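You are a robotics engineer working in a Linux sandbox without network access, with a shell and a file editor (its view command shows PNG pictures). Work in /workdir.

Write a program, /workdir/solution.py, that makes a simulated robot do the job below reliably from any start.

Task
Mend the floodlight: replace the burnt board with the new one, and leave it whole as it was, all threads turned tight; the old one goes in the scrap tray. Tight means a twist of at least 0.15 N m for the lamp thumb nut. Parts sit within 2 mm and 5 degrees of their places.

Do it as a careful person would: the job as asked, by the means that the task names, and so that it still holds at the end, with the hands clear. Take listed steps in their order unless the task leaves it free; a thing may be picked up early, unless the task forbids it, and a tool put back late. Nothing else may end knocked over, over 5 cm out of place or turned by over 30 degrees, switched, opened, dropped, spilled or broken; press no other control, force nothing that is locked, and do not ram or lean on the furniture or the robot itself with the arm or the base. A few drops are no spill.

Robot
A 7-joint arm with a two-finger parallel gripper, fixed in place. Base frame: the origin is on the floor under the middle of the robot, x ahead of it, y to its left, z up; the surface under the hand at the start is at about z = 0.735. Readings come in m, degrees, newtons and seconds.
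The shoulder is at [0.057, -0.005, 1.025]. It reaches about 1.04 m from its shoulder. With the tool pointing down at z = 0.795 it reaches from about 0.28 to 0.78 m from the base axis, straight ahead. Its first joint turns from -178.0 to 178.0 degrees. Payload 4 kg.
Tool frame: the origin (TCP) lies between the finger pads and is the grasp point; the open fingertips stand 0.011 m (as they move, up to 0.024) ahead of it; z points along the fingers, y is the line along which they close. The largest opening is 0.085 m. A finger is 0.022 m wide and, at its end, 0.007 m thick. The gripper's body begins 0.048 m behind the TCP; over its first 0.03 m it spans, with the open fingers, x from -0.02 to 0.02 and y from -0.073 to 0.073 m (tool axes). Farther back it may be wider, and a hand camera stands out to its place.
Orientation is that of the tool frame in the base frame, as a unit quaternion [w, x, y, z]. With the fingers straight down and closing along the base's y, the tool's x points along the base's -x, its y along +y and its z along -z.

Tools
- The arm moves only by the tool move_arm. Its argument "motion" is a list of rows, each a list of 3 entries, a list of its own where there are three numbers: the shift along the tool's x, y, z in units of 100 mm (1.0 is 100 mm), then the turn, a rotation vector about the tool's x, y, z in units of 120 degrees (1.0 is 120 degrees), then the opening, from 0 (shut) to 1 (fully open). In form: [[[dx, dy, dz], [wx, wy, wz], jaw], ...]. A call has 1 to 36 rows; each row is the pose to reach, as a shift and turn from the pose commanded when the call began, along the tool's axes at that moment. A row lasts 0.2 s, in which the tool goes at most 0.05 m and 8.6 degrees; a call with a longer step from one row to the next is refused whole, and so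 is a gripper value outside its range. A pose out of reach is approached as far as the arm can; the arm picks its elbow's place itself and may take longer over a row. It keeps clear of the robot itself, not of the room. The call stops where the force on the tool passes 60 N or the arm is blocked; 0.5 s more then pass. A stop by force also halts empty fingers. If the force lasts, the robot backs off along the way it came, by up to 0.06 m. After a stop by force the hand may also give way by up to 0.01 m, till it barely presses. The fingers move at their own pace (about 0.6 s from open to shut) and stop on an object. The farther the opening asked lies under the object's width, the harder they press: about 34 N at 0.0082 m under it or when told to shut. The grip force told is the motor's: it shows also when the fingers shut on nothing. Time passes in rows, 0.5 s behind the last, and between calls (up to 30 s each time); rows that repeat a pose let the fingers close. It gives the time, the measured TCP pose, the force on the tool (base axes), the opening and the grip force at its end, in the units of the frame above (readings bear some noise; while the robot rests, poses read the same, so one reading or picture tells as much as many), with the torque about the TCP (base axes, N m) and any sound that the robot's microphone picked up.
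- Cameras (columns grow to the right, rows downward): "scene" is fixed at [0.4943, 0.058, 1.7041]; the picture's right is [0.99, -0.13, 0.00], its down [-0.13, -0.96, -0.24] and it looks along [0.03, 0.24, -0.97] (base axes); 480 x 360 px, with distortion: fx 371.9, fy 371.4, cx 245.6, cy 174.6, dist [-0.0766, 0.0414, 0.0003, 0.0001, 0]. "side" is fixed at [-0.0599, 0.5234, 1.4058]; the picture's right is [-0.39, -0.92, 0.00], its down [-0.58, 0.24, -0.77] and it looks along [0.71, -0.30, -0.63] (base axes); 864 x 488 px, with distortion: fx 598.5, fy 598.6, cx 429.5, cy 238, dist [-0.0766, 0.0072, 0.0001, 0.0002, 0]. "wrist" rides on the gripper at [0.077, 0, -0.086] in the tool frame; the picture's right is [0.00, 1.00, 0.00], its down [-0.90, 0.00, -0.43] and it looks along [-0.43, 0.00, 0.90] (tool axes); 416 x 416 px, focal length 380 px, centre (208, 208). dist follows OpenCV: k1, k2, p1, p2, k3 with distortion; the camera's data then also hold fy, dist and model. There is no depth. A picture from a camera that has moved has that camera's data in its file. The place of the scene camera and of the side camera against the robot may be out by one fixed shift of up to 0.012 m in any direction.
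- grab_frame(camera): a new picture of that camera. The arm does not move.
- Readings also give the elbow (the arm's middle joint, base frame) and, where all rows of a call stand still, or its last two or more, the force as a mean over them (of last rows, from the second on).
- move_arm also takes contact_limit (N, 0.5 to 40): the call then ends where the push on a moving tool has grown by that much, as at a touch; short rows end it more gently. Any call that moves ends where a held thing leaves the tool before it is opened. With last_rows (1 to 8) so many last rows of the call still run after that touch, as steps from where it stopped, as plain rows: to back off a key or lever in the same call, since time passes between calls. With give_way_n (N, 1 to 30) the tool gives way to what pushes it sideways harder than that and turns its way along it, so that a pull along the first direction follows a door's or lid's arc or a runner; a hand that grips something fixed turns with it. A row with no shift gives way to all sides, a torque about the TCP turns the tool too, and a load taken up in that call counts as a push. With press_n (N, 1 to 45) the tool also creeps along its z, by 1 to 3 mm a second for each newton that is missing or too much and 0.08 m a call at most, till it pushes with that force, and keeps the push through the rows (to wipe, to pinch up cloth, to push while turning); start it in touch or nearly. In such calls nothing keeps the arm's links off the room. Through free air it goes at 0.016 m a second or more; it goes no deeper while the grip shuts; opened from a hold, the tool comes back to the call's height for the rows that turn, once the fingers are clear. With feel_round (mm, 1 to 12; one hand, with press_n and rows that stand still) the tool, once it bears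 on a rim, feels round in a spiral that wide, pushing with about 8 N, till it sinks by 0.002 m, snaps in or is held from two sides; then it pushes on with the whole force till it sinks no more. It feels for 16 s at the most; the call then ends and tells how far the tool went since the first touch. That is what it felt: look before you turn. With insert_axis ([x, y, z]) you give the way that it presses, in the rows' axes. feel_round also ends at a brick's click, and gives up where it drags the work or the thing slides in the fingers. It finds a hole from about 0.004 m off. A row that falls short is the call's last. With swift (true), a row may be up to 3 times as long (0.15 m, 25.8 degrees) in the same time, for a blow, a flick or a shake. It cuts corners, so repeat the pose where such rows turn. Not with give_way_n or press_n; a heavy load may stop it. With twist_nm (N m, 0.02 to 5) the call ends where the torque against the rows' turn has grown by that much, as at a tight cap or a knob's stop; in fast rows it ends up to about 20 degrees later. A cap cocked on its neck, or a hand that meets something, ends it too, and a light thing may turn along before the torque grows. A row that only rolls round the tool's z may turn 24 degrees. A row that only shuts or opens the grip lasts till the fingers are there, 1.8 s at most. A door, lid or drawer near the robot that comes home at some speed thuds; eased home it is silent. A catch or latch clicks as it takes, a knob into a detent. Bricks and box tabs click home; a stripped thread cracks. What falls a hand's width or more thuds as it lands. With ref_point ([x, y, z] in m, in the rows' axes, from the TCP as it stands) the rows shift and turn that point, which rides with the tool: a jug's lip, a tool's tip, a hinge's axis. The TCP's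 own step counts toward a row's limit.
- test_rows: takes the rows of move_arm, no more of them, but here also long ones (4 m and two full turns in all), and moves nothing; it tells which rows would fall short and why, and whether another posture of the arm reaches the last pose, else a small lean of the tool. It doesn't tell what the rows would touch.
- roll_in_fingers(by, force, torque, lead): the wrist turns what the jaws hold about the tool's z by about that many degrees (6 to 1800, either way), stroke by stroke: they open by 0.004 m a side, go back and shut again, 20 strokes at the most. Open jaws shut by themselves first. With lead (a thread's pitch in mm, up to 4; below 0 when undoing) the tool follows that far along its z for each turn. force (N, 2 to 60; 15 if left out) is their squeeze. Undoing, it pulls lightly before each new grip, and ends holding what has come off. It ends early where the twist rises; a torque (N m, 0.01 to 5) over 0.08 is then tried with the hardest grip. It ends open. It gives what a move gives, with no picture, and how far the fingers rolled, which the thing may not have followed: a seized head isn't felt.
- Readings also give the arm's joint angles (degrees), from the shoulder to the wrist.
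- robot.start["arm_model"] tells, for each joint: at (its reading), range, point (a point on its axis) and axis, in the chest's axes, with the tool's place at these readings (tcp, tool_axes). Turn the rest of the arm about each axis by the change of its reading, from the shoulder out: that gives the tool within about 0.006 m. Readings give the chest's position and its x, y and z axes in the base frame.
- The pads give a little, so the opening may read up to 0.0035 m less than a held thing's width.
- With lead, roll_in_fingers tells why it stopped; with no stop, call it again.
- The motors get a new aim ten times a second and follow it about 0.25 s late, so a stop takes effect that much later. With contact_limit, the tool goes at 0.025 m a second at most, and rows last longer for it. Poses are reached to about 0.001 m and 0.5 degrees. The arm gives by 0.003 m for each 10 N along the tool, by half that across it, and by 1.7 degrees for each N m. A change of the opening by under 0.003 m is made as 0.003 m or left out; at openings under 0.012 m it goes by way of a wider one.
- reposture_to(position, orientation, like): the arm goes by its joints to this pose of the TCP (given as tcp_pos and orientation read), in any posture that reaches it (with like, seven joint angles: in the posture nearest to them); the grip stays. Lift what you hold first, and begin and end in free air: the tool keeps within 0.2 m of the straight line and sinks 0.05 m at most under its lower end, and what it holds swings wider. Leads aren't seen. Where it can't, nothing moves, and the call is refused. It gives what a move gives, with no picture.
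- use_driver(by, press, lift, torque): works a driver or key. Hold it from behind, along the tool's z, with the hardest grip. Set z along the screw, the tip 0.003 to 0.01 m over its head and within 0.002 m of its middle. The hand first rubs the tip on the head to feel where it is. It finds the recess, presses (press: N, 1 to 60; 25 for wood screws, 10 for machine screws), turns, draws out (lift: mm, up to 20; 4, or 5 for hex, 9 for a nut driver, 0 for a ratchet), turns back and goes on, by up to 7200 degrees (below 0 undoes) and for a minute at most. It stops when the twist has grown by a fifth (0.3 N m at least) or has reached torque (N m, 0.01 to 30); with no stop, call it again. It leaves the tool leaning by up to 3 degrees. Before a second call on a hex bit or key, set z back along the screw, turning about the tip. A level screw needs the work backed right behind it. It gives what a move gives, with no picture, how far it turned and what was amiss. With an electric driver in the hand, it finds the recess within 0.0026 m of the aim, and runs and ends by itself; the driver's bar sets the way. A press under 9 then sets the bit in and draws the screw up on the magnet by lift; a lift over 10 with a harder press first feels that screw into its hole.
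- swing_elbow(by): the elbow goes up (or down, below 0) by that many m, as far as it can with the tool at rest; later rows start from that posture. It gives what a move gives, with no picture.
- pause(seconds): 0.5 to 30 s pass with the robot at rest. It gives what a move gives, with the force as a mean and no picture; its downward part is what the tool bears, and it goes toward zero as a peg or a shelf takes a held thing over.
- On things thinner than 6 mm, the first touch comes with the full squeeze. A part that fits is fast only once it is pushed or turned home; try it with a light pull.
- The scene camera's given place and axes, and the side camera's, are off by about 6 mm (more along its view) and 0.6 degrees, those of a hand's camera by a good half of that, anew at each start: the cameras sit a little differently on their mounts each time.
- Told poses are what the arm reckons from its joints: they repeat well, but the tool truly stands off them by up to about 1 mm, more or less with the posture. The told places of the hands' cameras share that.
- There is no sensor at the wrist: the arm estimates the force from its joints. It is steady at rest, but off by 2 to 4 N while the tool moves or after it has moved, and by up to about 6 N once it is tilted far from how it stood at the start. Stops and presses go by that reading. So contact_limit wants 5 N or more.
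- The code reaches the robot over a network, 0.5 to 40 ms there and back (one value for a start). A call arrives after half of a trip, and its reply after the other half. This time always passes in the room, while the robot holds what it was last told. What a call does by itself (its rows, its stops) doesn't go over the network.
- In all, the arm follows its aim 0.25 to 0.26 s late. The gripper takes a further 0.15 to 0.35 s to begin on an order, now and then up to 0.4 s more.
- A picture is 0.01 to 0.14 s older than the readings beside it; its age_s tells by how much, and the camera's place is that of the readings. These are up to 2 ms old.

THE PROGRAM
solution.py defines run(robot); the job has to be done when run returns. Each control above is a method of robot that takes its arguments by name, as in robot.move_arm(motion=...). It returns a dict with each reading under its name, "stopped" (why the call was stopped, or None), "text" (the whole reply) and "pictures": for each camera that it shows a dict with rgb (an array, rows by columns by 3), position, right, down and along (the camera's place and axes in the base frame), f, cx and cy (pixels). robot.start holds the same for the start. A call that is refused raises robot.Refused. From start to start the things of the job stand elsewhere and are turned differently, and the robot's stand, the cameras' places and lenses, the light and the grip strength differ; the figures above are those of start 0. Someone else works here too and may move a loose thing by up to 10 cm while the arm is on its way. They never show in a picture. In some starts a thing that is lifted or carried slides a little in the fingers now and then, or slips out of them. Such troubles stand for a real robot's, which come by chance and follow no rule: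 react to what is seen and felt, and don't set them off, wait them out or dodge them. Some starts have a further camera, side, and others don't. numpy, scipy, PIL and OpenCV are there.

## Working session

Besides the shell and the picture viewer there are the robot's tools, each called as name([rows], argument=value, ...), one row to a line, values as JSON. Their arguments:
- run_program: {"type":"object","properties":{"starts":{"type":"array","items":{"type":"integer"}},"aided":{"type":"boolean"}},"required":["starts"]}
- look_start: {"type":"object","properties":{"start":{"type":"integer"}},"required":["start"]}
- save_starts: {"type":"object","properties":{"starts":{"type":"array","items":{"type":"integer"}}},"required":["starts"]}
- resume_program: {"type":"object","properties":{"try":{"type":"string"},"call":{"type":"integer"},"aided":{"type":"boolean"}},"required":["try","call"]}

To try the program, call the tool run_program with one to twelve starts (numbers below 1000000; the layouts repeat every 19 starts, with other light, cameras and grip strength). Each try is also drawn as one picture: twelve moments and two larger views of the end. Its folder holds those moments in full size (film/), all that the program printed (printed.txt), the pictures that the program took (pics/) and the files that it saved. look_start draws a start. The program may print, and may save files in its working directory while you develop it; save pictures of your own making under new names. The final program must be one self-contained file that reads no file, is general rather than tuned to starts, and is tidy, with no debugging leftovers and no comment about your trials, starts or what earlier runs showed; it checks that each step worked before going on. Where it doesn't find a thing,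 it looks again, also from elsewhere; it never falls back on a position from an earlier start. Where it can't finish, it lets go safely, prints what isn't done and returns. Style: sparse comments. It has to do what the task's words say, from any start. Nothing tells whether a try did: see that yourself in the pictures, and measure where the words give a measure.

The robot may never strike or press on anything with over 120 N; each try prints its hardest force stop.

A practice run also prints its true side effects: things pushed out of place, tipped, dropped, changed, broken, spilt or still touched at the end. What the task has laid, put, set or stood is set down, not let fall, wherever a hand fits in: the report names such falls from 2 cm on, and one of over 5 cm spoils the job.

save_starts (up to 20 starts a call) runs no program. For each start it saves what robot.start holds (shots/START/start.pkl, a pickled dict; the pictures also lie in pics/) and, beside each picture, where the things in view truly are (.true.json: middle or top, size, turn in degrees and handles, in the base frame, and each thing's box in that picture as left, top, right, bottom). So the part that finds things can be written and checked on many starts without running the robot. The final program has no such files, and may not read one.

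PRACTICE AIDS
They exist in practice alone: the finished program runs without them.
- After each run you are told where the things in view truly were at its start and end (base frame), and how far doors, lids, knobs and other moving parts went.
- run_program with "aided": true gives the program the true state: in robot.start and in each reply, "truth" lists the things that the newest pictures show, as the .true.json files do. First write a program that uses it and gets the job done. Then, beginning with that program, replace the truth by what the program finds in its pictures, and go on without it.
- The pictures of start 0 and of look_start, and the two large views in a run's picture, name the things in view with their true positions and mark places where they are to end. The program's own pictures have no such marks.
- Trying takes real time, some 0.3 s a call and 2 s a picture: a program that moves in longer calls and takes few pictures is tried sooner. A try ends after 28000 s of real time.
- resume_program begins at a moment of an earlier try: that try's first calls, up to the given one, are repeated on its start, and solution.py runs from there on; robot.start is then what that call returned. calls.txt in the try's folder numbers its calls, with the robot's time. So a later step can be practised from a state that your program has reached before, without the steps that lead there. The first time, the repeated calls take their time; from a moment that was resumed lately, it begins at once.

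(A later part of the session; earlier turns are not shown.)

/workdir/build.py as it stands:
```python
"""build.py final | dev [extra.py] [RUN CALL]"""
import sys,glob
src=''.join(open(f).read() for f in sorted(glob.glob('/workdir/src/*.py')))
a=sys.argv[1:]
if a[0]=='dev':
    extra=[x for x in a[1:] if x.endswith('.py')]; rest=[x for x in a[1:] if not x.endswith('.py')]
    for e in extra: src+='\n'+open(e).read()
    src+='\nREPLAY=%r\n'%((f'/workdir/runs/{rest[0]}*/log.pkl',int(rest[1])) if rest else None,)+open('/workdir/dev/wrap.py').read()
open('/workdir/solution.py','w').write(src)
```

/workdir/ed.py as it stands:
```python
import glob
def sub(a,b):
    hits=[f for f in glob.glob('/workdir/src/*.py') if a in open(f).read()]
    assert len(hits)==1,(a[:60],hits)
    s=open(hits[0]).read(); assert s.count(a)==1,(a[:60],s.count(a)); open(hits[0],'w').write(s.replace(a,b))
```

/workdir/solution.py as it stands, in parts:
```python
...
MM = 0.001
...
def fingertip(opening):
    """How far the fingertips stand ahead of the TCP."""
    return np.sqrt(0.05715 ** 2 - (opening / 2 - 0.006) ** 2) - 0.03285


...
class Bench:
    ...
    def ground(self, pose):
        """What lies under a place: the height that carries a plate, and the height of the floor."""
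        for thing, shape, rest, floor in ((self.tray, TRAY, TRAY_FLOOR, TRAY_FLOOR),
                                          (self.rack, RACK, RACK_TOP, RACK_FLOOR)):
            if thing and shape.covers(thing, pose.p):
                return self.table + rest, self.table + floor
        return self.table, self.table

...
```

run_program(starts=[290,203,237,255,229,293])

```text
start 290: the program ran to its end; ended at 886 s after 375 calls; force stops 0; side effects: none; picture: runs/034_start290/film.png
truly, at the start (base frame, m): new board middle [0.321, 0.552, 0.749], turned -65.0 degrees; spacer plate middle [0.4, 0.4, 0.78], turned -45.0 degrees; reflector block middle [0.4, 0.4, 0.792], turned -45.0 degrees; cover pane middle [0.4, 0.4, 0.804], turned -45.0 degrees; front frame middle [0.4, 0.4, 0.811], turned -45.0 degrees; lamp thumb nut middle [0.364, 0.435, 0.822], turned -45.0 degrees; lamp thumb nut middle [0.435, 0.364, 0.822], turned -45.0 degrees; burnt board middle [0.4, 0.4, 0.775], turned -45.0 degrees; scrap tray top [0.531, 0.214, 0.739], turned -62.0 degrees; scrap tray middle [0.531, 0.214, 0.747], turned -62.0 degrees
truly, at the end (base frame, m): new board middle [0.4, 0.4, 0.775], turned -45.0 degrees; spacer plate middle [0.4, 0.4, 0.78], turned -45.0 degrees; reflector block middle [0.4, 0.4, 0.792], turned -45.0 degrees; cover pane middle [0.4, 0.4, 0.804], turned -45.0 degrees; front frame middle [0.4, 0.4, 0.811], turned -45.0 degrees; lamp thumb nut middle [0.364, 0.435, 0.822], turned 52.0 degrees; lamp thumb nut middle [0.435, 0.364, 0.822], turned -32.0 degrees; burnt board middle [0.53, 0.214, 0.741], turned -152.0 degrees; scrap tray top [0.531, 0.215, 0.739], turned -62.0 degrees; scrap tray middle [0.531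, 0.215, 0.747], turned -62.0 degrees; ribbed parts rest middle [0.226, 0.507, 0.741], turned -65.0 degrees; leaflet middle [0.723, 0.527, 0.868], turned -54.0 degrees
truly, parts that move: blue shipping box right side turns from 90 (shut) to 0 (open) degrees: 0 at the start, 0 to 0 on the way, 0 at the end; blue shipping box right back ear turns from 90 (shut) to 0 (open) degrees: 0 at the start, 0 to 0 on the way, 0 at the end; blue shipping box right lid wing turns from 90 (shut) to 0 (open) degrees: 0 at the start, 0 to 0 on the way, 0 at the end; blue shipping box right front ear turns from 90 (shut) to 0 (open) degrees: -0 at the start, -0 to -0 on the way, -0 at the end; blue shipping box inner wall turns from 90 (shut) to 0 (open) degrees: -0 at the start, -0 to -0 on the way, -0 at the end
373 The floodlight is mended.

start 203: the program ran to its end; ended at 1054 s after 487 calls; force stops 0; side effects: none; picture: runs/034_start203/film.png
truly, at the start (base frame, m): new board middle [0.502, 0.453, 0.749], turned -58.0 degrees; spacer plate middle [0.506, 0.293, 0.78], turned -45.0 degrees; reflector block middle [0.506, 0.293, 0.792], turned -45.0 degrees; cover pane middle [0.506, 0.293, 0.804], turned -45.0 degrees; front frame middle [0.506, 0.293, 0.811], turned -45.0 degrees; lamp thumb nut middle [0.47, 0.329, 0.822], turned -45.0 degrees; lamp thumb nut middle [0.541, 0.258, 0.822], turned -45.0 degrees; burnt board middle [0.506, 0.293, 0.775], turned -45.0 degrees; scrap tray top [0.539, 0.144, 0.739], turned 89.0 degrees; blue shipping box right front ear middle [0.123, 0.519, 0.736], turned to -0.0 degrees (shut 90.0, open 0.0); o-ring tin middle [0.237, 0.506, 0.744], turned -37.0 degrees; blue shipping box right side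 middle [0.185, 0.58, 0.736], turned to 0.0 degrees (shut 90.0, open 0.0); blue shipping box inner wall middle [0.004, 0.563, 0.736], turned to -0.0 degrees (shut 90.0, open 0.0); blue shipping box wall top middle [0.023, 0.582, 0.736], turned to -0.0 degrees (shut 90.0, open 0.0); blue shipping box front wall middle [0.043, 0.601, 0.736], turned to -0.0 degrees (shut 90.0, open 0.0); spare cell case middle [0.315, 0.583, 0.744], turned -49.0 degrees
truly, at the end (base frame, m): new board middle [0.507, 0.294, 0.775], turned -45.0 degrees; spacer plate middle [0.505, 0.293, 0.78], turned -45.0 degrees; reflector block middle [0.506, 0.293, 0.792], turned -45.0 degrees; cover pane middle [0.506, 0.293, 0.804], turned -45.0 degrees; front frame middle [0.506, 0.293, 0.811], turned -45.0 degrees; lamp thumb nut middle [0.47, 0.329, 0.822], turned 63.0 degrees; lamp thumb nut middle [0.541, 0.258, 0.822], turned 50.0 degrees; burnt board middle [0.536, 0.143, 0.741], turned 0.0 degrees; scrap tray top [0.536, 0.144, 0.739], turned 90.0 degrees; scrap tray middle [0.536, 0.144, 0.747], turned 90.0 degrees; ribbed parts rest middle [0.413, 0.398, 0.741], turned -58.0 degrees; leaflet middle [0.773, 0.461, 0.868], turned -40.0 degrees
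truly, parts that move: blue shipping box right front ear turns from 90 (shut) to 0 (open) degrees: -0 at the start, -0 to -0 on the way, -0 at the end; blue shipping box right side turns from 90 (shut) to 0 (open) degrees: 0 at the start, 0 to 0 on the way, 0 at the end; blue shipping box inner wall turns from 90 (shut) to 0 (open) degrees: -0 at the start, -0 to -0 on the way, -0 at the end; blue shipping box wall top turns from 90 (shut) to 0 (open) degrees: -0 at the start, -0 to -0 on the way, -0 at the end; blue shipping box front wall turns from 90 (shut) to 0 (open) degrees: -0 at the start, -0 to -0 on the way, -0 at the end; blue shipping box right back ear turns from 90 (shut) to 0 (open) degrees: 0 at the start, 0 to 0 on the way, 0 at the end; blue shipping box right lid wing turns from 90 (shut) to 0 (open) degrees: 0 at the start, 0 to 0 on the way, 0 at the end
162 INJECT tray ['tray', 0, 40, 0]
182 Looking again: the scrap tray isn't where it was seen.
271 Looking again: the burnt board slipped out of the fingers.
485 The floodlight is mended.

start 237: the program ran to its end; ended at 705 s after 321 calls; force stops 0; side effects: none; picture: runs/034_start237/film.png
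truly, at the start (base frame, m): new board middle [0.489, 0.436, 0.749], turned -57.0 degrees; spacer plate middle [0.541, 0.258, 0.78], turned -45.0 degrees; reflector block middle [0.541, 0.258, 0.792], turned -45.0 degrees; cover pane middle [0.541, 0.258, 0.804], turned -45.0 degrees; front frame middle [0.541, 0.258, 0.811], turned -45.0 degrees; lamp thumb nut middle [0.506, 0.293, 0.822], turned -45.0 degrees; lamp thumb nut middle [0.576, 0.223, 0.822], turned -45.0 degrees; burnt board middle [0.541, 0.258, 0.775], turned -45.0 degrees; scrap tray top [0.663, 0.167, 0.739], turned -62.0 degrees; scrap tray middle [0.663, 0.167, 0.747], turned -62.0 degrees
truly, at the end (base frame, m): new board middle [0.489, 0.436, 0.749], turned -57.0 degrees; spacer plate middle [0.426, 0.396, 0.75], turned -57.0 degrees; reflector block middle [0.303, 0.317, 0.764], turned -57.0 degrees; cover pane middle [0.363, 0.357, 0.75], turned -57.0 degrees; front frame middle [0.302, 0.317, 0.751], turned -57.0 degrees; lamp thumb nut middle [0.517, 0.098, 0.742], turned 58.0 degrees; lamp thumb nut middle [0.547, 0.068, 0.742], turned 62.0 degrees; burnt board middle [0.468, 0.169, 0.737], turned -47.0 degrees; scrap tray middle [0.663, 0.167, 0.747], turned -62.0 degrees; ribbed parts rest middle [0.401, 0.379, 0.741], turned -57.0 degrees; leaflet middle [0.731, 0.466, 0.868], turned -42.0 degrees; o-ring tin middle [0.272, 0.47, 0.744], turned -37.0 degrees
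truly, parts that move: blue shipping box right side turns from 90 (shut) to 0 (open) degrees: 0 at the start, 0 to 0 on the way, 0 at the end; blue shipping box right back ear turns from 90 (shut) to 0 (open) degrees: 0 at the start, 0 to 0 on the way, 0 at the end; blue shipping box right lid wing turns from 90 (shut) to 0 (open) degrees: 0 at the start, 0 to 0 on the way, 0 at the end; blue shipping box right front ear turns from 90 (shut) to 0 (open) degrees: -0 at the start, -0 to -0 on the way, -0 at the end; blue shipping box wall top turns from 90 (shut) to 0 (open) degrees: -0 at the start, -0 to -0 on the way, -0 at the end
161 INJECT tray ['tray', 45, 0, 0]
181 Looking again: the scrap tray isn't where it was seen.
318 Not done, from this step on: lay the burnt board in the scrap tray (the burnt board can't be gripped).

start 255: the program ran to its end; ended at 903 s after 405 calls; force stops 0; side effects: none; picture: runs/034_start255/film.png
truly, at the start (base frame, m): new board middle [0.453, 0.436, 0.749], turned -44.0 degrees; spacer plate middle [0.541, 0.258, 0.78], turned -45.0 degrees; reflector block middle [0.541, 0.258, 0.792], turned -45.0 degrees; cover pane middle [0.541, 0.258, 0.804], turned -45.0 degrees; front frame middle [0.541, 0.258, 0.811], turned -45.0 degrees; lamp thumb nut middle [0.506, 0.293, 0.822], turned -45.0 degrees; lamp thumb nut middle [0.576, 0.223, 0.822], turned -45.0 degrees; burnt board middle [0.541, 0.258, 0.775], turned -45.0 degrees; scrap tray top [0.652, 0.113, 0.739], turned -27.0 degrees; ribbed parts rest middle [0.38, 0.361, 0.741], turned -44.0 degrees; o-ring tin middle [0.272, 0.47, 0.744], turned -37.0 degrees; spare cell case middle [0.35, 0.548, 0.744], turned -49.0 degrees; blue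 shipping box right front ear middle [0.159, 0.483, 0.736], turned to -0.0 degrees (shut 90.0, open 0.0); blue shipping box right side middle [0.221, 0.545, 0.736], turned to 0.0 degrees (shut 90.0, open 0.0); blue shipping box right back ear middle [0.281, 0.605, 0.736], turned to 0.0 degrees (shut 90.0, open 0.0)
truly, at the end (base frame, m): new board middle [0.541, 0.258, 0.775], turned -45.0 degrees; spacer plate middle [0.541, 0.257, 0.78], turned -45.0 degrees; reflector block middle [0.541, 0.258, 0.792], turned -45.0 degrees; cover pane middle [0.54, 0.258, 0.804], turned -45.0 degrees; front frame middle [0.54, 0.258, 0.811], turned -45.0 degrees; lamp thumb nut middle [0.506, 0.293, 0.822], turned 51.0 degrees; lamp thumb nut middle [0.576, 0.223, 0.822], turned 46.0 degrees; burnt board middle [0.652, 0.113, 0.741], turned -117.0 degrees; scrap tray top [0.652, 0.113, 0.739], turned -27.0 degrees; scrap tray middle [0.652, 0.113, 0.747], turned -27.0 degrees; leaflet middle [0.807, 0.41, 0.868], turned -50.0 degrees; ribbed parts rest middle [0.38, 0.361, 0.741], turned -44.0 degrees
truly, parts that move: blue shipping box right front ear turns from 90 (shut) to 0 (open) degrees: -0 at the start, -0 to -0 on the way, -0 at the end; blue shipping box right side turns from 90 (shut) to 0 (open) degrees: 0 at the start, 0 to 0 on the way, 0 at the end; blue shipping box right back ear turns from 90 (shut) to 0 (open) degrees: 0 at the start, 0 to 0 on the way, 0 at the end; blue shipping box right lid wing turns from 90 (shut) to 0 (open) degrees: 0 at the start, 0 to 0 on the way, 0 at the end; blue shipping box inner wall turns from 90 (shut) to 0 (open) degrees: -0 at the start, -0 to -0 on the way, -0 at the end
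161 INJECT tray ['tray', -70, -50, 25]
181 Looking again: the scrap tray isn't where it was seen.
403 The floodlight is mended.

start 229: the program ran to its end; ended at 888 s after 362 calls; force stops 0; side effects: none; picture: runs/034_start229/film.png
truly, at the start (base frame, m): new board middle [0.524, 0.519, 0.749], turned -33.0 degrees; spacer plate middle [0.576, 0.293, 0.78], turned -45.0 degrees; reflector block middle [0.576, 0.293, 0.792], turned -45.0 degrees; cover pane middle [0.576, 0.293, 0.804], turned -45.0 degrees; front frame middle [0.576, 0.293, 0.811], turned -45.0 degrees; lamp thumb nut middle [0.541, 0.329, 0.822], turned -45.0 degrees; lamp thumb nut middle [0.612, 0.258, 0.822], turned -45.0 degrees; burnt board middle [0.576, 0.293, 0.775], turned -45.0 degrees; scrap tray top [0.643, 0.116, 0.739], turned -62.0 degrees; ribbed parts rest middle [0.467, 0.431, 0.741], turned -33.0 degrees; o-ring tin middle [0.308, 0.506, 0.744], turned -37.0 degrees; spare cell case middle [0.385, 0.583, 0.744], turned -49.0 degrees; scrap tray middle [0.643, 0.116, 0.747], turned -62.0 degrees; blue shipping box right side middle [0.256, 0.58, 0.736], turned to 0.0 degrees (shut 90.0, open 0.0); blue shipping box right front ear middle [0.194, 0.519, 0.736], turned to -0.0 degrees (shut 90.0, open 0.0); blue shipping box right back ear middle [0.316, 0.641, 0.736], turned to 0.0 degrees (shut 90.0, open 0.0)
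truly, at the end (base frame, m): new board middle [0.576, 0.293, 0.775], turned -45.0 degrees; spacer plate middle [0.576, 0.294, 0.78], turned -45.0 degrees; reflector block middle [0.576, 0.293, 0.792], turned -45.0 degrees; cover pane middle [0.577, 0.294, 0.804], turned -45.0 degrees; front frame middle [0.577, 0.293, 0.811], turned -45.0 degrees; lamp thumb nut middle [0.541, 0.329, 0.822], turned 59.0 degrees; lamp thumb nut middle [0.612, 0.258, 0.822], turned 44.0 degrees; burnt board middle [0.644, 0.116, 0.741], turned -152.0 degrees; scrap tray top [0.642, 0.116, 0.739], turned -62.0 degrees; scrap tray middle [0.642, 0.116, 0.747], turned -62.0 degrees; ribbed parts rest middle [0.468, 0.431, 0.741], turned -33.0 degrees; leaflet middle [0.837, 0.48, 0.868], turned -53.0 degrees
truly, parts that move: blue shipping box right side turns from 90 (shut) to 0 (open) degrees: 0 at the start, 0 to 0 on the way, 0 at the end; blue shipping box right front ear turns from 90 (shut) to 0 (open) degrees: -0 at the start, -0 to -0 on the way, -0 at the end; blue shipping box right back ear turns from 90 (shut) to 0 (open) degrees: 0 at the start, 0 to 0 on the way, 0 at the end; blue shipping box right lid wing turns from 90 (shut) to 0 (open) degrees: 0 at the start, 0 to 0 on the way, 0 at the end
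360 The floodlight is mended.

start 293: the program ran to its end; ended at 856 s after 372 calls; force stops 0; side effects: none; picture: runs/034_start293/film.png
truly, at the start (base frame, m): new board middle [0.453, 0.436, 0.749], turned -44.0 degrees; spacer plate middle [0.541, 0.258, 0.78], turned -45.0 degrees; reflector block middle [0.541, 0.258, 0.792], turned -45.0 degrees; cover pane middle [0.541, 0.258, 0.804], turned -45.0 degrees; front frame middle [0.541, 0.258, 0.811], turned -45.0 degrees; lamp thumb nut middle [0.506, 0.293, 0.822], turned -45.0 degrees; lamp thumb nut middle [0.576, 0.223, 0.822], turned -45.0 degrees; burnt board middle [0.541, 0.258, 0.775], turned -45.0 degrees; scrap tray top [0.652, 0.113, 0.739], turned -27.0 degrees; scrap tray middle [0.652, 0.113, 0.747], turned -27.0 degrees
truly, at the end (base frame, m): new board middle [0.541, 0.257, 0.775], turned -45.0 degrees; spacer plate middle [0.541, 0.257, 0.78], turned -45.0 degrees; reflector block middle [0.541, 0.257, 0.792], turned -45.0 degrees; cover pane middle [0.541, 0.258, 0.804], turned -45.0 degrees; front frame middle [0.541, 0.257, 0.811], turned -45.0 degrees; lamp thumb nut middle [0.506, 0.293, 0.822], turned 55.0 degrees; lamp thumb nut middle [0.576, 0.223, 0.822], turned 49.0 degrees; burnt board middle [0.653, 0.112, 0.741], turned -117.0 degrees; scrap tray top [0.653, 0.113, 0.739], turned -27.0 degrees; scrap tray middle [0.653, 0.113, 0.747], turned -27.0 degrees; leaflet middle [0.807, 0.41, 0.868], turned -50.0 degrees; ribbed parts rest middle [0.38, 0.361, 0.741], turned -44.0 degrees
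truly, parts that move: blue shipping box right side turns from 90 (shut) to 0 (open) degrees: 0 at the start, 0 to 0 on the way, 0 at the end; blue shipping box right back ear turns from 90 (shut) to 0 (open) degrees: 0 at the start, 0 to 0 on the way, 0 at the end; blue shipping box right lid wing turns from 90 (shut) to 0 (open) degrees: 0 at the start, 0 to 0 on the way, 0 at the end; blue shipping box right front ear turns from 90 (shut) to 0 (open) degrees: -0 at the start, -0 to -0 on the way, -0 at the end; blue shipping box front wall turns from 90 (shut) to 0 (open) degrees: -0 at the start, -0 to -0 on the way, -0 at the end
370 The floodlight is mended.
```

```bash
cd /workdir; awk '/^172 /,/^215 /' runs/034_start237/log.txt | cut -c1-190
```

```text
172 PIC scrap>over>check_hold
      fit burnt board [704.  188.4 857.5] y28.0 t0.5 e0.61 c1.00 v0.89
      fit burnt board [704.  188.4 857.5] y28.0 t0.5 e0.61 c1.00 v0.89
      fit burnt board [704.  188.6 857.2] y27.8 t0.6 e0.78 c1.00 v0.89
      fit burnt board [703.9 188.6 857.1] y27.8 t0.5 e0.77 c1.00 v0.89
      HOLD [-0.44  0.04 13.67] [0.2 0.3 0.1] was [-0.43  0.    9.82] [ 0.6 -0.2  0.1]
173 over>travel>go t436.4 [562.5 172.8 871.2] F [-0.9, 1.6, -1.1] w51.9/31 j 16 39 -4 83 3 57 67  
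174 over>travel>go t438.3 [456.1 160.7 871.1] F [-0.3, 1.6, -1.0] w51.9/31 j 9 29 -17 104 12 47 101  
175 PIC park>over>check_hold
      fit burnt board [456.6 160.6 857.3] y134.6 t0.2 e0.73 c1.00 v0.89
      HOLD [-0.47  0.06 13.77] [0.3 0.2 0.1] was [-0.44  0.04 13.67] [0.2 0.3 0.1]
176 set_down>travel>go t439.3 [456.1 160.7 870.8] F [-0.7, 1.9, -0.5] w51.9/31 j 9 29 -18 105 12 47 101  
177 set_down>travel>feel_to t443.1 [455.8 160.6 792. ] F [0.1, 0.9, -1.0] w51.9/31 j 12 37 -13 109 14 34 99  
178 park>set_down>feel_to t447.2 [456.1 160.5 756.3] F [-1.1, 1.6, -0.6] w51.9/30 j 13 42 -11 110 16 29 97 | stopped in row 15: CONTACT 
179 park>set_down>feel_to t448.8 [456.  160.5 756.3] F [-1.0, 1.5, -0.7] w51.9/30 j 13 42 -12 110 16 29 97 | stopped in row 5: CONTACT 
180 set_down>release>grip t450.1 [456.  160.4 756.3] F [-0.8, 1.5, -1.0] w60.1/0 j 13 42 -12 110 16 29 97  
181 release>rise>go t451.4 [456.2 160.6 870.7] F [0.3, 1.5, -0.1] w60.1/0 j 9 29 -18 105 12 47 101  
Looking again: the scrap tray isn't where it was seen.
182 grip t452.1 [456.3 160.6 870.4] F [0.2, 1.7, 0.0] w60.1/0 j 9 29 -18 104 12 47 101  
183 PIC 
      fit burnt board [456.5 160.2 739.3] y135.0 t0.7 e0.97 c1.00 v1.00
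      fit burnt board [456.5 160.2 738.8] y135.1 t0.0 e0.95 c1.00 v1.00
184 look_at>travel>go t454.7 [697.5 223.5 985.1] F [0.3, 1.2, -0.2] w85.3/0 j 18 61 -5 16 4 102 66  
185 PIC find_tray>looks_around>look_at
      fit scrap tray [664.6 167.6 759.8] y27.8 t0.0 e1.00 c1.00 v1.00
186 look_at>travel>go t457.6 [454.2 162.6 870.8] F [0.2, 1.1, -1.1] w85.3/0 j 9 29 -17 104 12 47 101  
187 PIC locate>look_at
      fit burnt board [456.3 160.7 739.2] y135.1 t0.9 e0.96 c1.00 v1.00
      fit burnt board [456.3 160.6 738.8] y135.1 t0.0 e0.93 c1.00 v1.00
188 look_at>travel>go t459.9 [667.4 204.9 985.3] F [0.0, 0.8, -0.4] w85.3/0 j 16 51 -5 37 3 91 65  
189 PIC find_tray>looks_around>look_at
      fit scrap tray [664.2 167.3 759.8] y27.7 t0.0 e1.00 c1.00 v1.00
190 pick_up>travel>go t462.5 [455.7 160.9 870.9] F [-0.8, 1.4, -0.9] w61.2/0 j 9 29 -17 104 11 47 102  
191 pick_up>travel>feel_to t466.4 [456.4 160.7 792.2] F [-0.5, 1.6, -1.3] w61.2/0 j 11 38 -14 108 15 35 99  
192 PIC pick_up
      fit burnt board [456.6 160.2 738.9] y135.0 t0.5 e0.85 c1.00 v1.00
      fit burnt board [456.6 160.2 738.9] y135.0 t0.5 e0.85 c1.00 v1.00
      fit burnt board [456.5 160.4 739.4] y134.8 t2.4 e0.71 c1.00 v1.00
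      fit burnt board [456.6 160.2 738.9] y135.0 t0.5 e0.85 c1.00 v1.00
193 pick_up>go t467.8 [456.5 160.8 792.4] F [-0.7, 1.6, -1.2] w61.2/0 j 11 38 -14 108 15 35 99  
194 pick_up>feel_to t470.6 [456.7 161.1 757.2] F [-0.4, 0.2, -0.4] w61.2/0 j 12 42 -13 109 17 30 97  
195 PIC pick_up
      fit burnt board [456.7 159.9 738.6] y135.1 t0.4 e0.84 c1.00 v1.00
196 pick_up>grip t472.2 [457.6 161.1 762.4] F [-1.7, 0.4, 10.7] w0.0/20 j 12 41 -13 109 17 30 97  
197 pick_up>grip t474.3 [457.7 161.4 762.2] F [-0.4, 0.6, -0.4] w60.8/0 j 12 41 -13 109 17 30 97  
198 pick_up>go t475.2 [456.6 160.1 792.3] F [-0.5, 1.9, -0.3] w60.8/0 j 11 38 -15 108 15 35 98  
199 travel>rise>go t476.5 [456.6 160.4 870.9] F [-1.9, 1.5, -1.6] w60.8/0 j 8 29 -19 104 12 47 101  
200 pick_up>travel>go t478.6 [456.5 160.3 870.4] F [-0.8, 0.6, -1.7] w60.8/0 j 20 28 -1 105 0 46 49  
201 pick_up>travel>go t480.7 [456.3 160.7 870.9] F [-0.6, 0.9, 0.2] w60.8/0 j 32 28 14 105 -9 47 -3  
202 pick_up>travel>go t482.8 [456.2 160.4 870.7] F [-0.5, 1.3, 0.4] w60.8/0 j 43 30 30 105 -19 49 -48  
203 pick_up>travel>feel_to t486.7 [456.5 160.2 792.2] F [-0.8, 1.0, -0.4] w60.8/0 j 39 38 24 109 -25 37 -43  
204 PIC pick_up
      fit burnt board [457.7 161.4 738.6] y135.1 t0.1 e0.87 c1.00 v1.00
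      fit burnt board [457.7 161.4 738.6] y135.1 t0.1 e0.87 c1.00 v1.00
      fit burnt board [457.7 161.4 738.6] y135.1 t0.1 e0.87 c1.00 v1.00
      fit burnt board [457.7 161.4 738.4] y135.1 t0.8 e0.77 c1.00 v1.00
205 pick_up>go t488.2 [458.6 161.3 792.6] F [-0.7, 0.8, -0.6] w60.8/0 j 39 38 24 109 -25 37 -43  
206 pick_up>feel_to t491.0 [458.2 161.3 757.2] F [0.1, 1.4, -0.1] w60.8/0 j 37 42 22 110 -27 32 -41  
207 PIC pick_up
      fit burnt board [457.5 161.4 738.5] y135.1 t0.1 e0.72 c1.00 v1.00
208 pick_up>grip t493.0 [458.6 160.7 762.3] F [-1.8, -0.4, 10.4] w0.0/21 j 36 41 21 110 -27 32 -41  
209 pick_up>grip t495.1 [458.5 160.9 762.6] F [-0.3, 2.2, -0.5] w60.8/0 j 36 41 21 110 -27 32 -41  
210 pick_up>go t496.0 [457.8 161.7 792.6] F [-0.3, 1.4, -2.6] w60.8/0 j 38 38 24 109 -25 37 -43  
211 travel>rise>go t497.2 [457.6 161.2 870.6] F [-0.1, 1.4, -0.9] w60.8/0 j 42 29 29 105 -19 48 -48  
212 pick_up>travel>go t499.3 [455.8 164.8 870.4] F [-0.3, 2.2, -0.4] w60.8/0 j 30 28 11 105 -7 47 2  
213 pick_up>travel>go t501.4 [452.9 166.3 870.4] F [0.2, 0.8, -1.4] w60.8/0 j 19 28 -4 105 2 46 55  
214 pick_up>travel>go t503.5 [450.7 168.1 870.6] F [-0.3, 1.7, -0.8] w60.8/0 j 9 29 -19 105 13 47 99  
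215 pick_up>travel>feel_to t507.4 [450.2 168.8 792.3] F [-0.1, 1.0, -0.7] w60.8/0 j 12 37 -15 109 16 35 96  
```

```bash
cd /workdir; for s in 237 203 255; do echo == $s; awk '/^178 /,/done: lay|Not done/' runs/034_start$s/log.txt | grep -E "pick_up>(feel_to|grip)|lift|Looking|done" | cut -c1-150 | head -60; done
```

```text
== 237
Looking again: the scrap tray isn't where it was seen.
194 pick_up>feel_to t470.6 [456.7 161.1 757.2] F [-0.4, 0.2, -0.4] w61.2/0 j 12 42 -13 109 17 30 97  
196 pick_up>grip t472.2 [457.6 161.1 762.4] F [-1.7, 0.4, 10.7] w0.0/20 j 12 41 -13 109 17 30 97  
197 pick_up>grip t474.3 [457.7 161.4 762.2] F [-0.4, 0.6, -0.4] w60.8/0 j 12 41 -13 109 17 30 97  
206 pick_up>feel_to t491.0 [458.2 161.3 757.2] F [0.1, 1.4, -0.1] w60.8/0 j 37 42 22 110 -27 32 -41  
208 pick_up>grip t493.0 [458.6 160.7 762.3] F [-1.8, -0.4, 10.4] w0.0/21 j 36 41 21 110 -27 32 -41  
209 pick_up>grip t495.1 [458.5 160.9 762.6] F [-0.3, 2.2, -0.5] w60.8/0 j 36 41 21 110 -27 32 -41  
218 pick_up>feel_to t511.7 [451.6 168.6 757.4] F [0.1, 0.8, -0.3] w60.8/0 j 14 42 -13 110 18 29 94  
220 pick_up>grip t513.5 [452.4 168.5 762.4] F [0.0, 2.0, 0.6] w0.0/22 j 13 41 -14 110 18 30 95 | stopped in row 1: the held thing left the tool; the c
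221 pick_up>grip t515.2 [452.6 168.5 762.7] F [0.2, 1.3, -0.6] w61.6/0 j 13 41 -14 110 18 30 95  
228 pick_up>feel_to t526.4 [465.9 153.8 757.4] F [-0.8, 1.2, 0.0] w61.6/0 j 11 42 -13 108 18 30 96  
230 pick_up>grip t528.4 [467.1 154.  762.3] F [-1.0, -0.2, 8.8] w0.0/21 j 11 41 -13 108 18 31 96  
231 pick_up>grip t530.3 [467.2 154.2 762.3] F [-0.4, 0.0, -0.1] w61.2/0 j 11 42 -14 108 18 31 96  
244 pick_up>feel_to t559.5 [453.3 155.8 757.1] F [-0.6, 1.3, 0.2] w61.2/0 j 35 41 19 112 -26 30 -42  
246 pick_up>grip t561.3 [453.5 155.7 762.2] F [-1.8, -0.3, 10.7] w0.0/21 j 35 40 20 112 -25 31 -43  
247 pick_up>grip t563.1 [453.5 155.9 762.5] F [-0.7, 1.2, -0.3] w61.6/0 j 35 40 20 111 -25 31 -43  
256 pick_up>feel_to t579.7 [444.5 161.  757.4] F [-0.6, 2.0, -0.9] w61.6/0 j 12 41 -14 112 21 28 92  
258 pick_up>grip t581.7 [445.1 160.9 762.3] F [-2.8, 1.0, 10.4] w0.0/21 j 12 41 -15 111 20 29 92  
259 pick_up>grip t583.9 [445.5 161.  762.1] F [-0.3, 1.5, -1.2] w61.2/0 j 11 41 -15 111 20 29 92  
270 pick_up>feel_to t607.7 [458.4 160.1 757.2] F [-0.5, 1.7, -0.3] w61.2/0 j 10 42 -15 109 21 30 92  
272 pick_up>grip t613.2 [459.5 160.  762.3] F [-1.6, -1.1, 10.9] w0.0/14 j 11 41 -15 109 21 30 92  
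273 pick_up>grip t615.5 [459.6 160.  761.8] F [-0.3, 1.6, -0.9] w61.6/0 j 10 42 -16 109 21 31 92  
282 pick_up>feel_to t632.0 [453.4 169.2 757.5] F [-0.5, 1.1, 0.6] w61.6/0 j 35 41 17 110 -23 30 -47  
284 pick_up>grip t633.7 [454.5 169.6 762.4] F [-2.3, -0.4, 11.2] w0.0/22 j 35 41 18 110 -23 31 -47  
285 pick_up>grip t635.7 [454.7 169.9 762.3] F [-1.3, 1.1, -0.2] w61.2/0 j 35 41 18 110 -23 31 -47  
298 pick_up>feel_to t664.4 [465.3 166.  757.2] F [-0.3, 1.4, -1.2] w61.2/0 j 10 43 -17 107 22 32 90  
300 pick_up>grip t666.4 [465.3 165.5 762.3] F [-2.6, 0.5, 10.0] w0.0/21 j 10 42 -17 107 22 32 90  
301 pick_up>grip t668.2 [465.6 165.5 762.1] F [-0.2, 0.8, -0.7] w61.6/0 j 10 42 -17 107 22 32 90  
314 pick_up>feel_to t696.5 [467.5 154.6 757. ] F [0.2, 2.0, -0.4] w61.6/0 j 32 42 17 109 -22 31 -47  
316 pick_up>grip t698.3 [469.4 155.3 762.3] F [-0.6, 0.7, 9.2] w0.0/21 j 32 41 17 108 -22 32 -47  
317 pick_up>grip t700.0 [469.5 155.3 762.2] F [-0.3, 1.4, -0.5] w60.8/0 j 32 41 17 108 -22 32 -47  
Not done, from this step on: lay the burnt board in the scrap tray (the burnt board can't be gripped).
== 203
Looking again: the scrap tray isn't where it was seen.
195 pick_up>feel_to t454.6 [684.5 201.4 756.3] F [-0.5, 1.0, 1.4] w60.8/0 j 12 64 -14 53 15 62 109  
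197 pick_up>grip t456.3 [686.2 201.3 762. ] F [-0.1, 0.4, 8.4] w0.0/32 j 12 64 -14 53 14 63 109  
198 pick_up>grip t458.2 [686.  201.5 761.8] F [0.1, 1.2, 1.0] w61.6/0 j 12 64 -14 53 14 63 109  
213 pick_up>feel_to t492.5 [701.4 217.  756.5] F [-1.4, 1.2, 1.3] w61.2/0 j 14 67 -12 45 13 67 110  
215 pick_up>grip t494.3 [703.1 217.  762. ] F [-3.3, 2.2, 6.3] w0.0/34 j 14 67 -12 45 13 67 110  
216 pick_up>grip t496.3 [703.3 217.1 762.2] F [-1.9, 3.0, -0.8] w60.8/0 j 14 67 -12 45 13 67 110  
231 pick_up>feel_to t530.2 [718.5 231.  756.4] F [-0.1, 0.8, 0.2] w60.8/0 j 16 71 -9 35 9 73 111  
233 pick_up>grip t532.2 [720.2 231.2 762. ] F [-1.4, -0.4, 6.9] w0.0/33 j 16 71 -9 35 9 73 111  
234 pick_up>grip t534.0 [720.1 231.5 761.4] F [-1.7, 0.4, 0.5] w60.4/0 j 16 71 -9 35 9 73 111  
249 pick_up>feel_to t567.6 [710.5 222.6 755.5] F [-1.1, 2.3, -0.9] w60.4/0 j 14 69 -13 41 13 69 109  
251 pick_up>grip t569.2 [711.4 222.  761.9] F [-1.5, 0.0, 5.2] w0.0/33 j 14 69 -13 40 13 70 109  
252 pick_up>grip t571.0 [711.2 222.  761.2] F [-0.3, 1.2, -1.6] w61.2/0 j 14 69 -13 40 13 70 109  
265 pick_up>feel_to t599.3 [719.8 232.2 756.1] F [-1.6, 1.6, 1.2] w61.2/0 j 22 71 12 36 -11 73 -62  
267 pick_up>grip t601.0 [719.9 232.5 756.7] F [-1.2, 2.0, 1.2] w52.1/42 j 22 71 12 36 -11 73 -62  
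268 pick_up>lift>go t602.0 [719.8 232.3 776.5] F [-1.0, 0.1, -0.5] w52.1/42 j 22 70 12 35 -11 75 -62  
269 lift>rise>go t603.5 [719.5 232.  870.6] F [0.5, 1.0, 0.2] w52.1/42 j 21 65 12 27 -11 87 -63  
Looking again: the burnt board slipped out of the fingers.
284 pick_up>feel_to t630.8 [645.  218.7 756. ] F [0.0, 2.3, 0.0] w60.8/0 j 13 60 -15 63 15 57 66  
286 pick_up>grip t632.6 [645.1 218.8 756.2] F [-0.3, 2.2, -0.2] w52.1/42 j 13 60 -15 63 15 57 66  
287 pick_up>lift>go t633.5 [645.3 218.7 776.4] F [-1.3, 2.8, -0.1] w52.1/42 j 13 59 -15 63 15 59 67  
288 lift>rise>go t635.0 [644.8 219.  869.5] F [-0.4, 1.3, 0.0] w52.1/42 j 13 52 -16 58 14 70 68  
done: lay the burnt board in the scrap tray
== 255
Looking again: the scrap tray isn't where it was seen.
195 pick_up>feel_to t462.9 [428.4 185.6 755.7] F [-1.7, 1.4, 0.3] w60.9/0 j 17 41 -13 112 19 27 90  
197 pick_up>grip t464.6 [428.4 185.7 755.9] F [-1.6, 1.4, 0.4] w52.1/32 j 17 41 -13 112 19 27 90  
198 pick_up>lift>go t465.6 [428.4 185.9 775.9] F [-2.0, 0.6, -1.3] w52.1/32 j 16 38 -15 112 18 31 91  
199 lift>rise>go t467.1 [428.3 186.4 869.5] F [-1.3, 0.0, 0.6] w52.1/31 j 11 28 -20 107 13 46 95  
done: lay the burnt board in the scrap tray
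```

```bash
cd /workdir; python3 - <<'EOF'
from ed import sub
sub('''        tip, floor = fingertip(shape.width), min(self.ground(pose)[1], pose.p[2] - shape.height)
        if part.on_studs:
''','''        tip = fingertip(shape.width)
        floor = min(self.ground(pose)[1], pose.p[2] - shape.height) - min(len(failed), 3) * 0.4 * MM
        if part.on_studs:
''')
sub('''                                (0, max(0.0, 0.8 - part.tips / MM))))''','''                                (0, max(0.0, tip_clearance(shape) - part.tips) / MM)))''')
sub('''floor + 0.7 * MM - lowest))''','''floor + tip_clearance(shape) - lowest))''')
sub('''@dataclass
class Grasp:''','''def tip_clearance(shape):
    """How far the fingertips stay over what a part lies on; to catch a thin board, they have to brush it."""
    return min(0.7 * MM, shape.height - 4 * MM)


@dataclass
class Grasp:''')
EOF
cat > dev/plan.json <<'EOF'
{"237":{"7":["tray",45,0,0],"8":["far",95]},"203":{"7":["tray",0,40,0],"8":["far",70]},"298":{"7":["far",110]},"256":{"7":["far",90],"8":["left",75]}}
EOF
python3 build.py dev dev/inject.py; python3 -m py_compile solution.py
```

```text
(no output)
```

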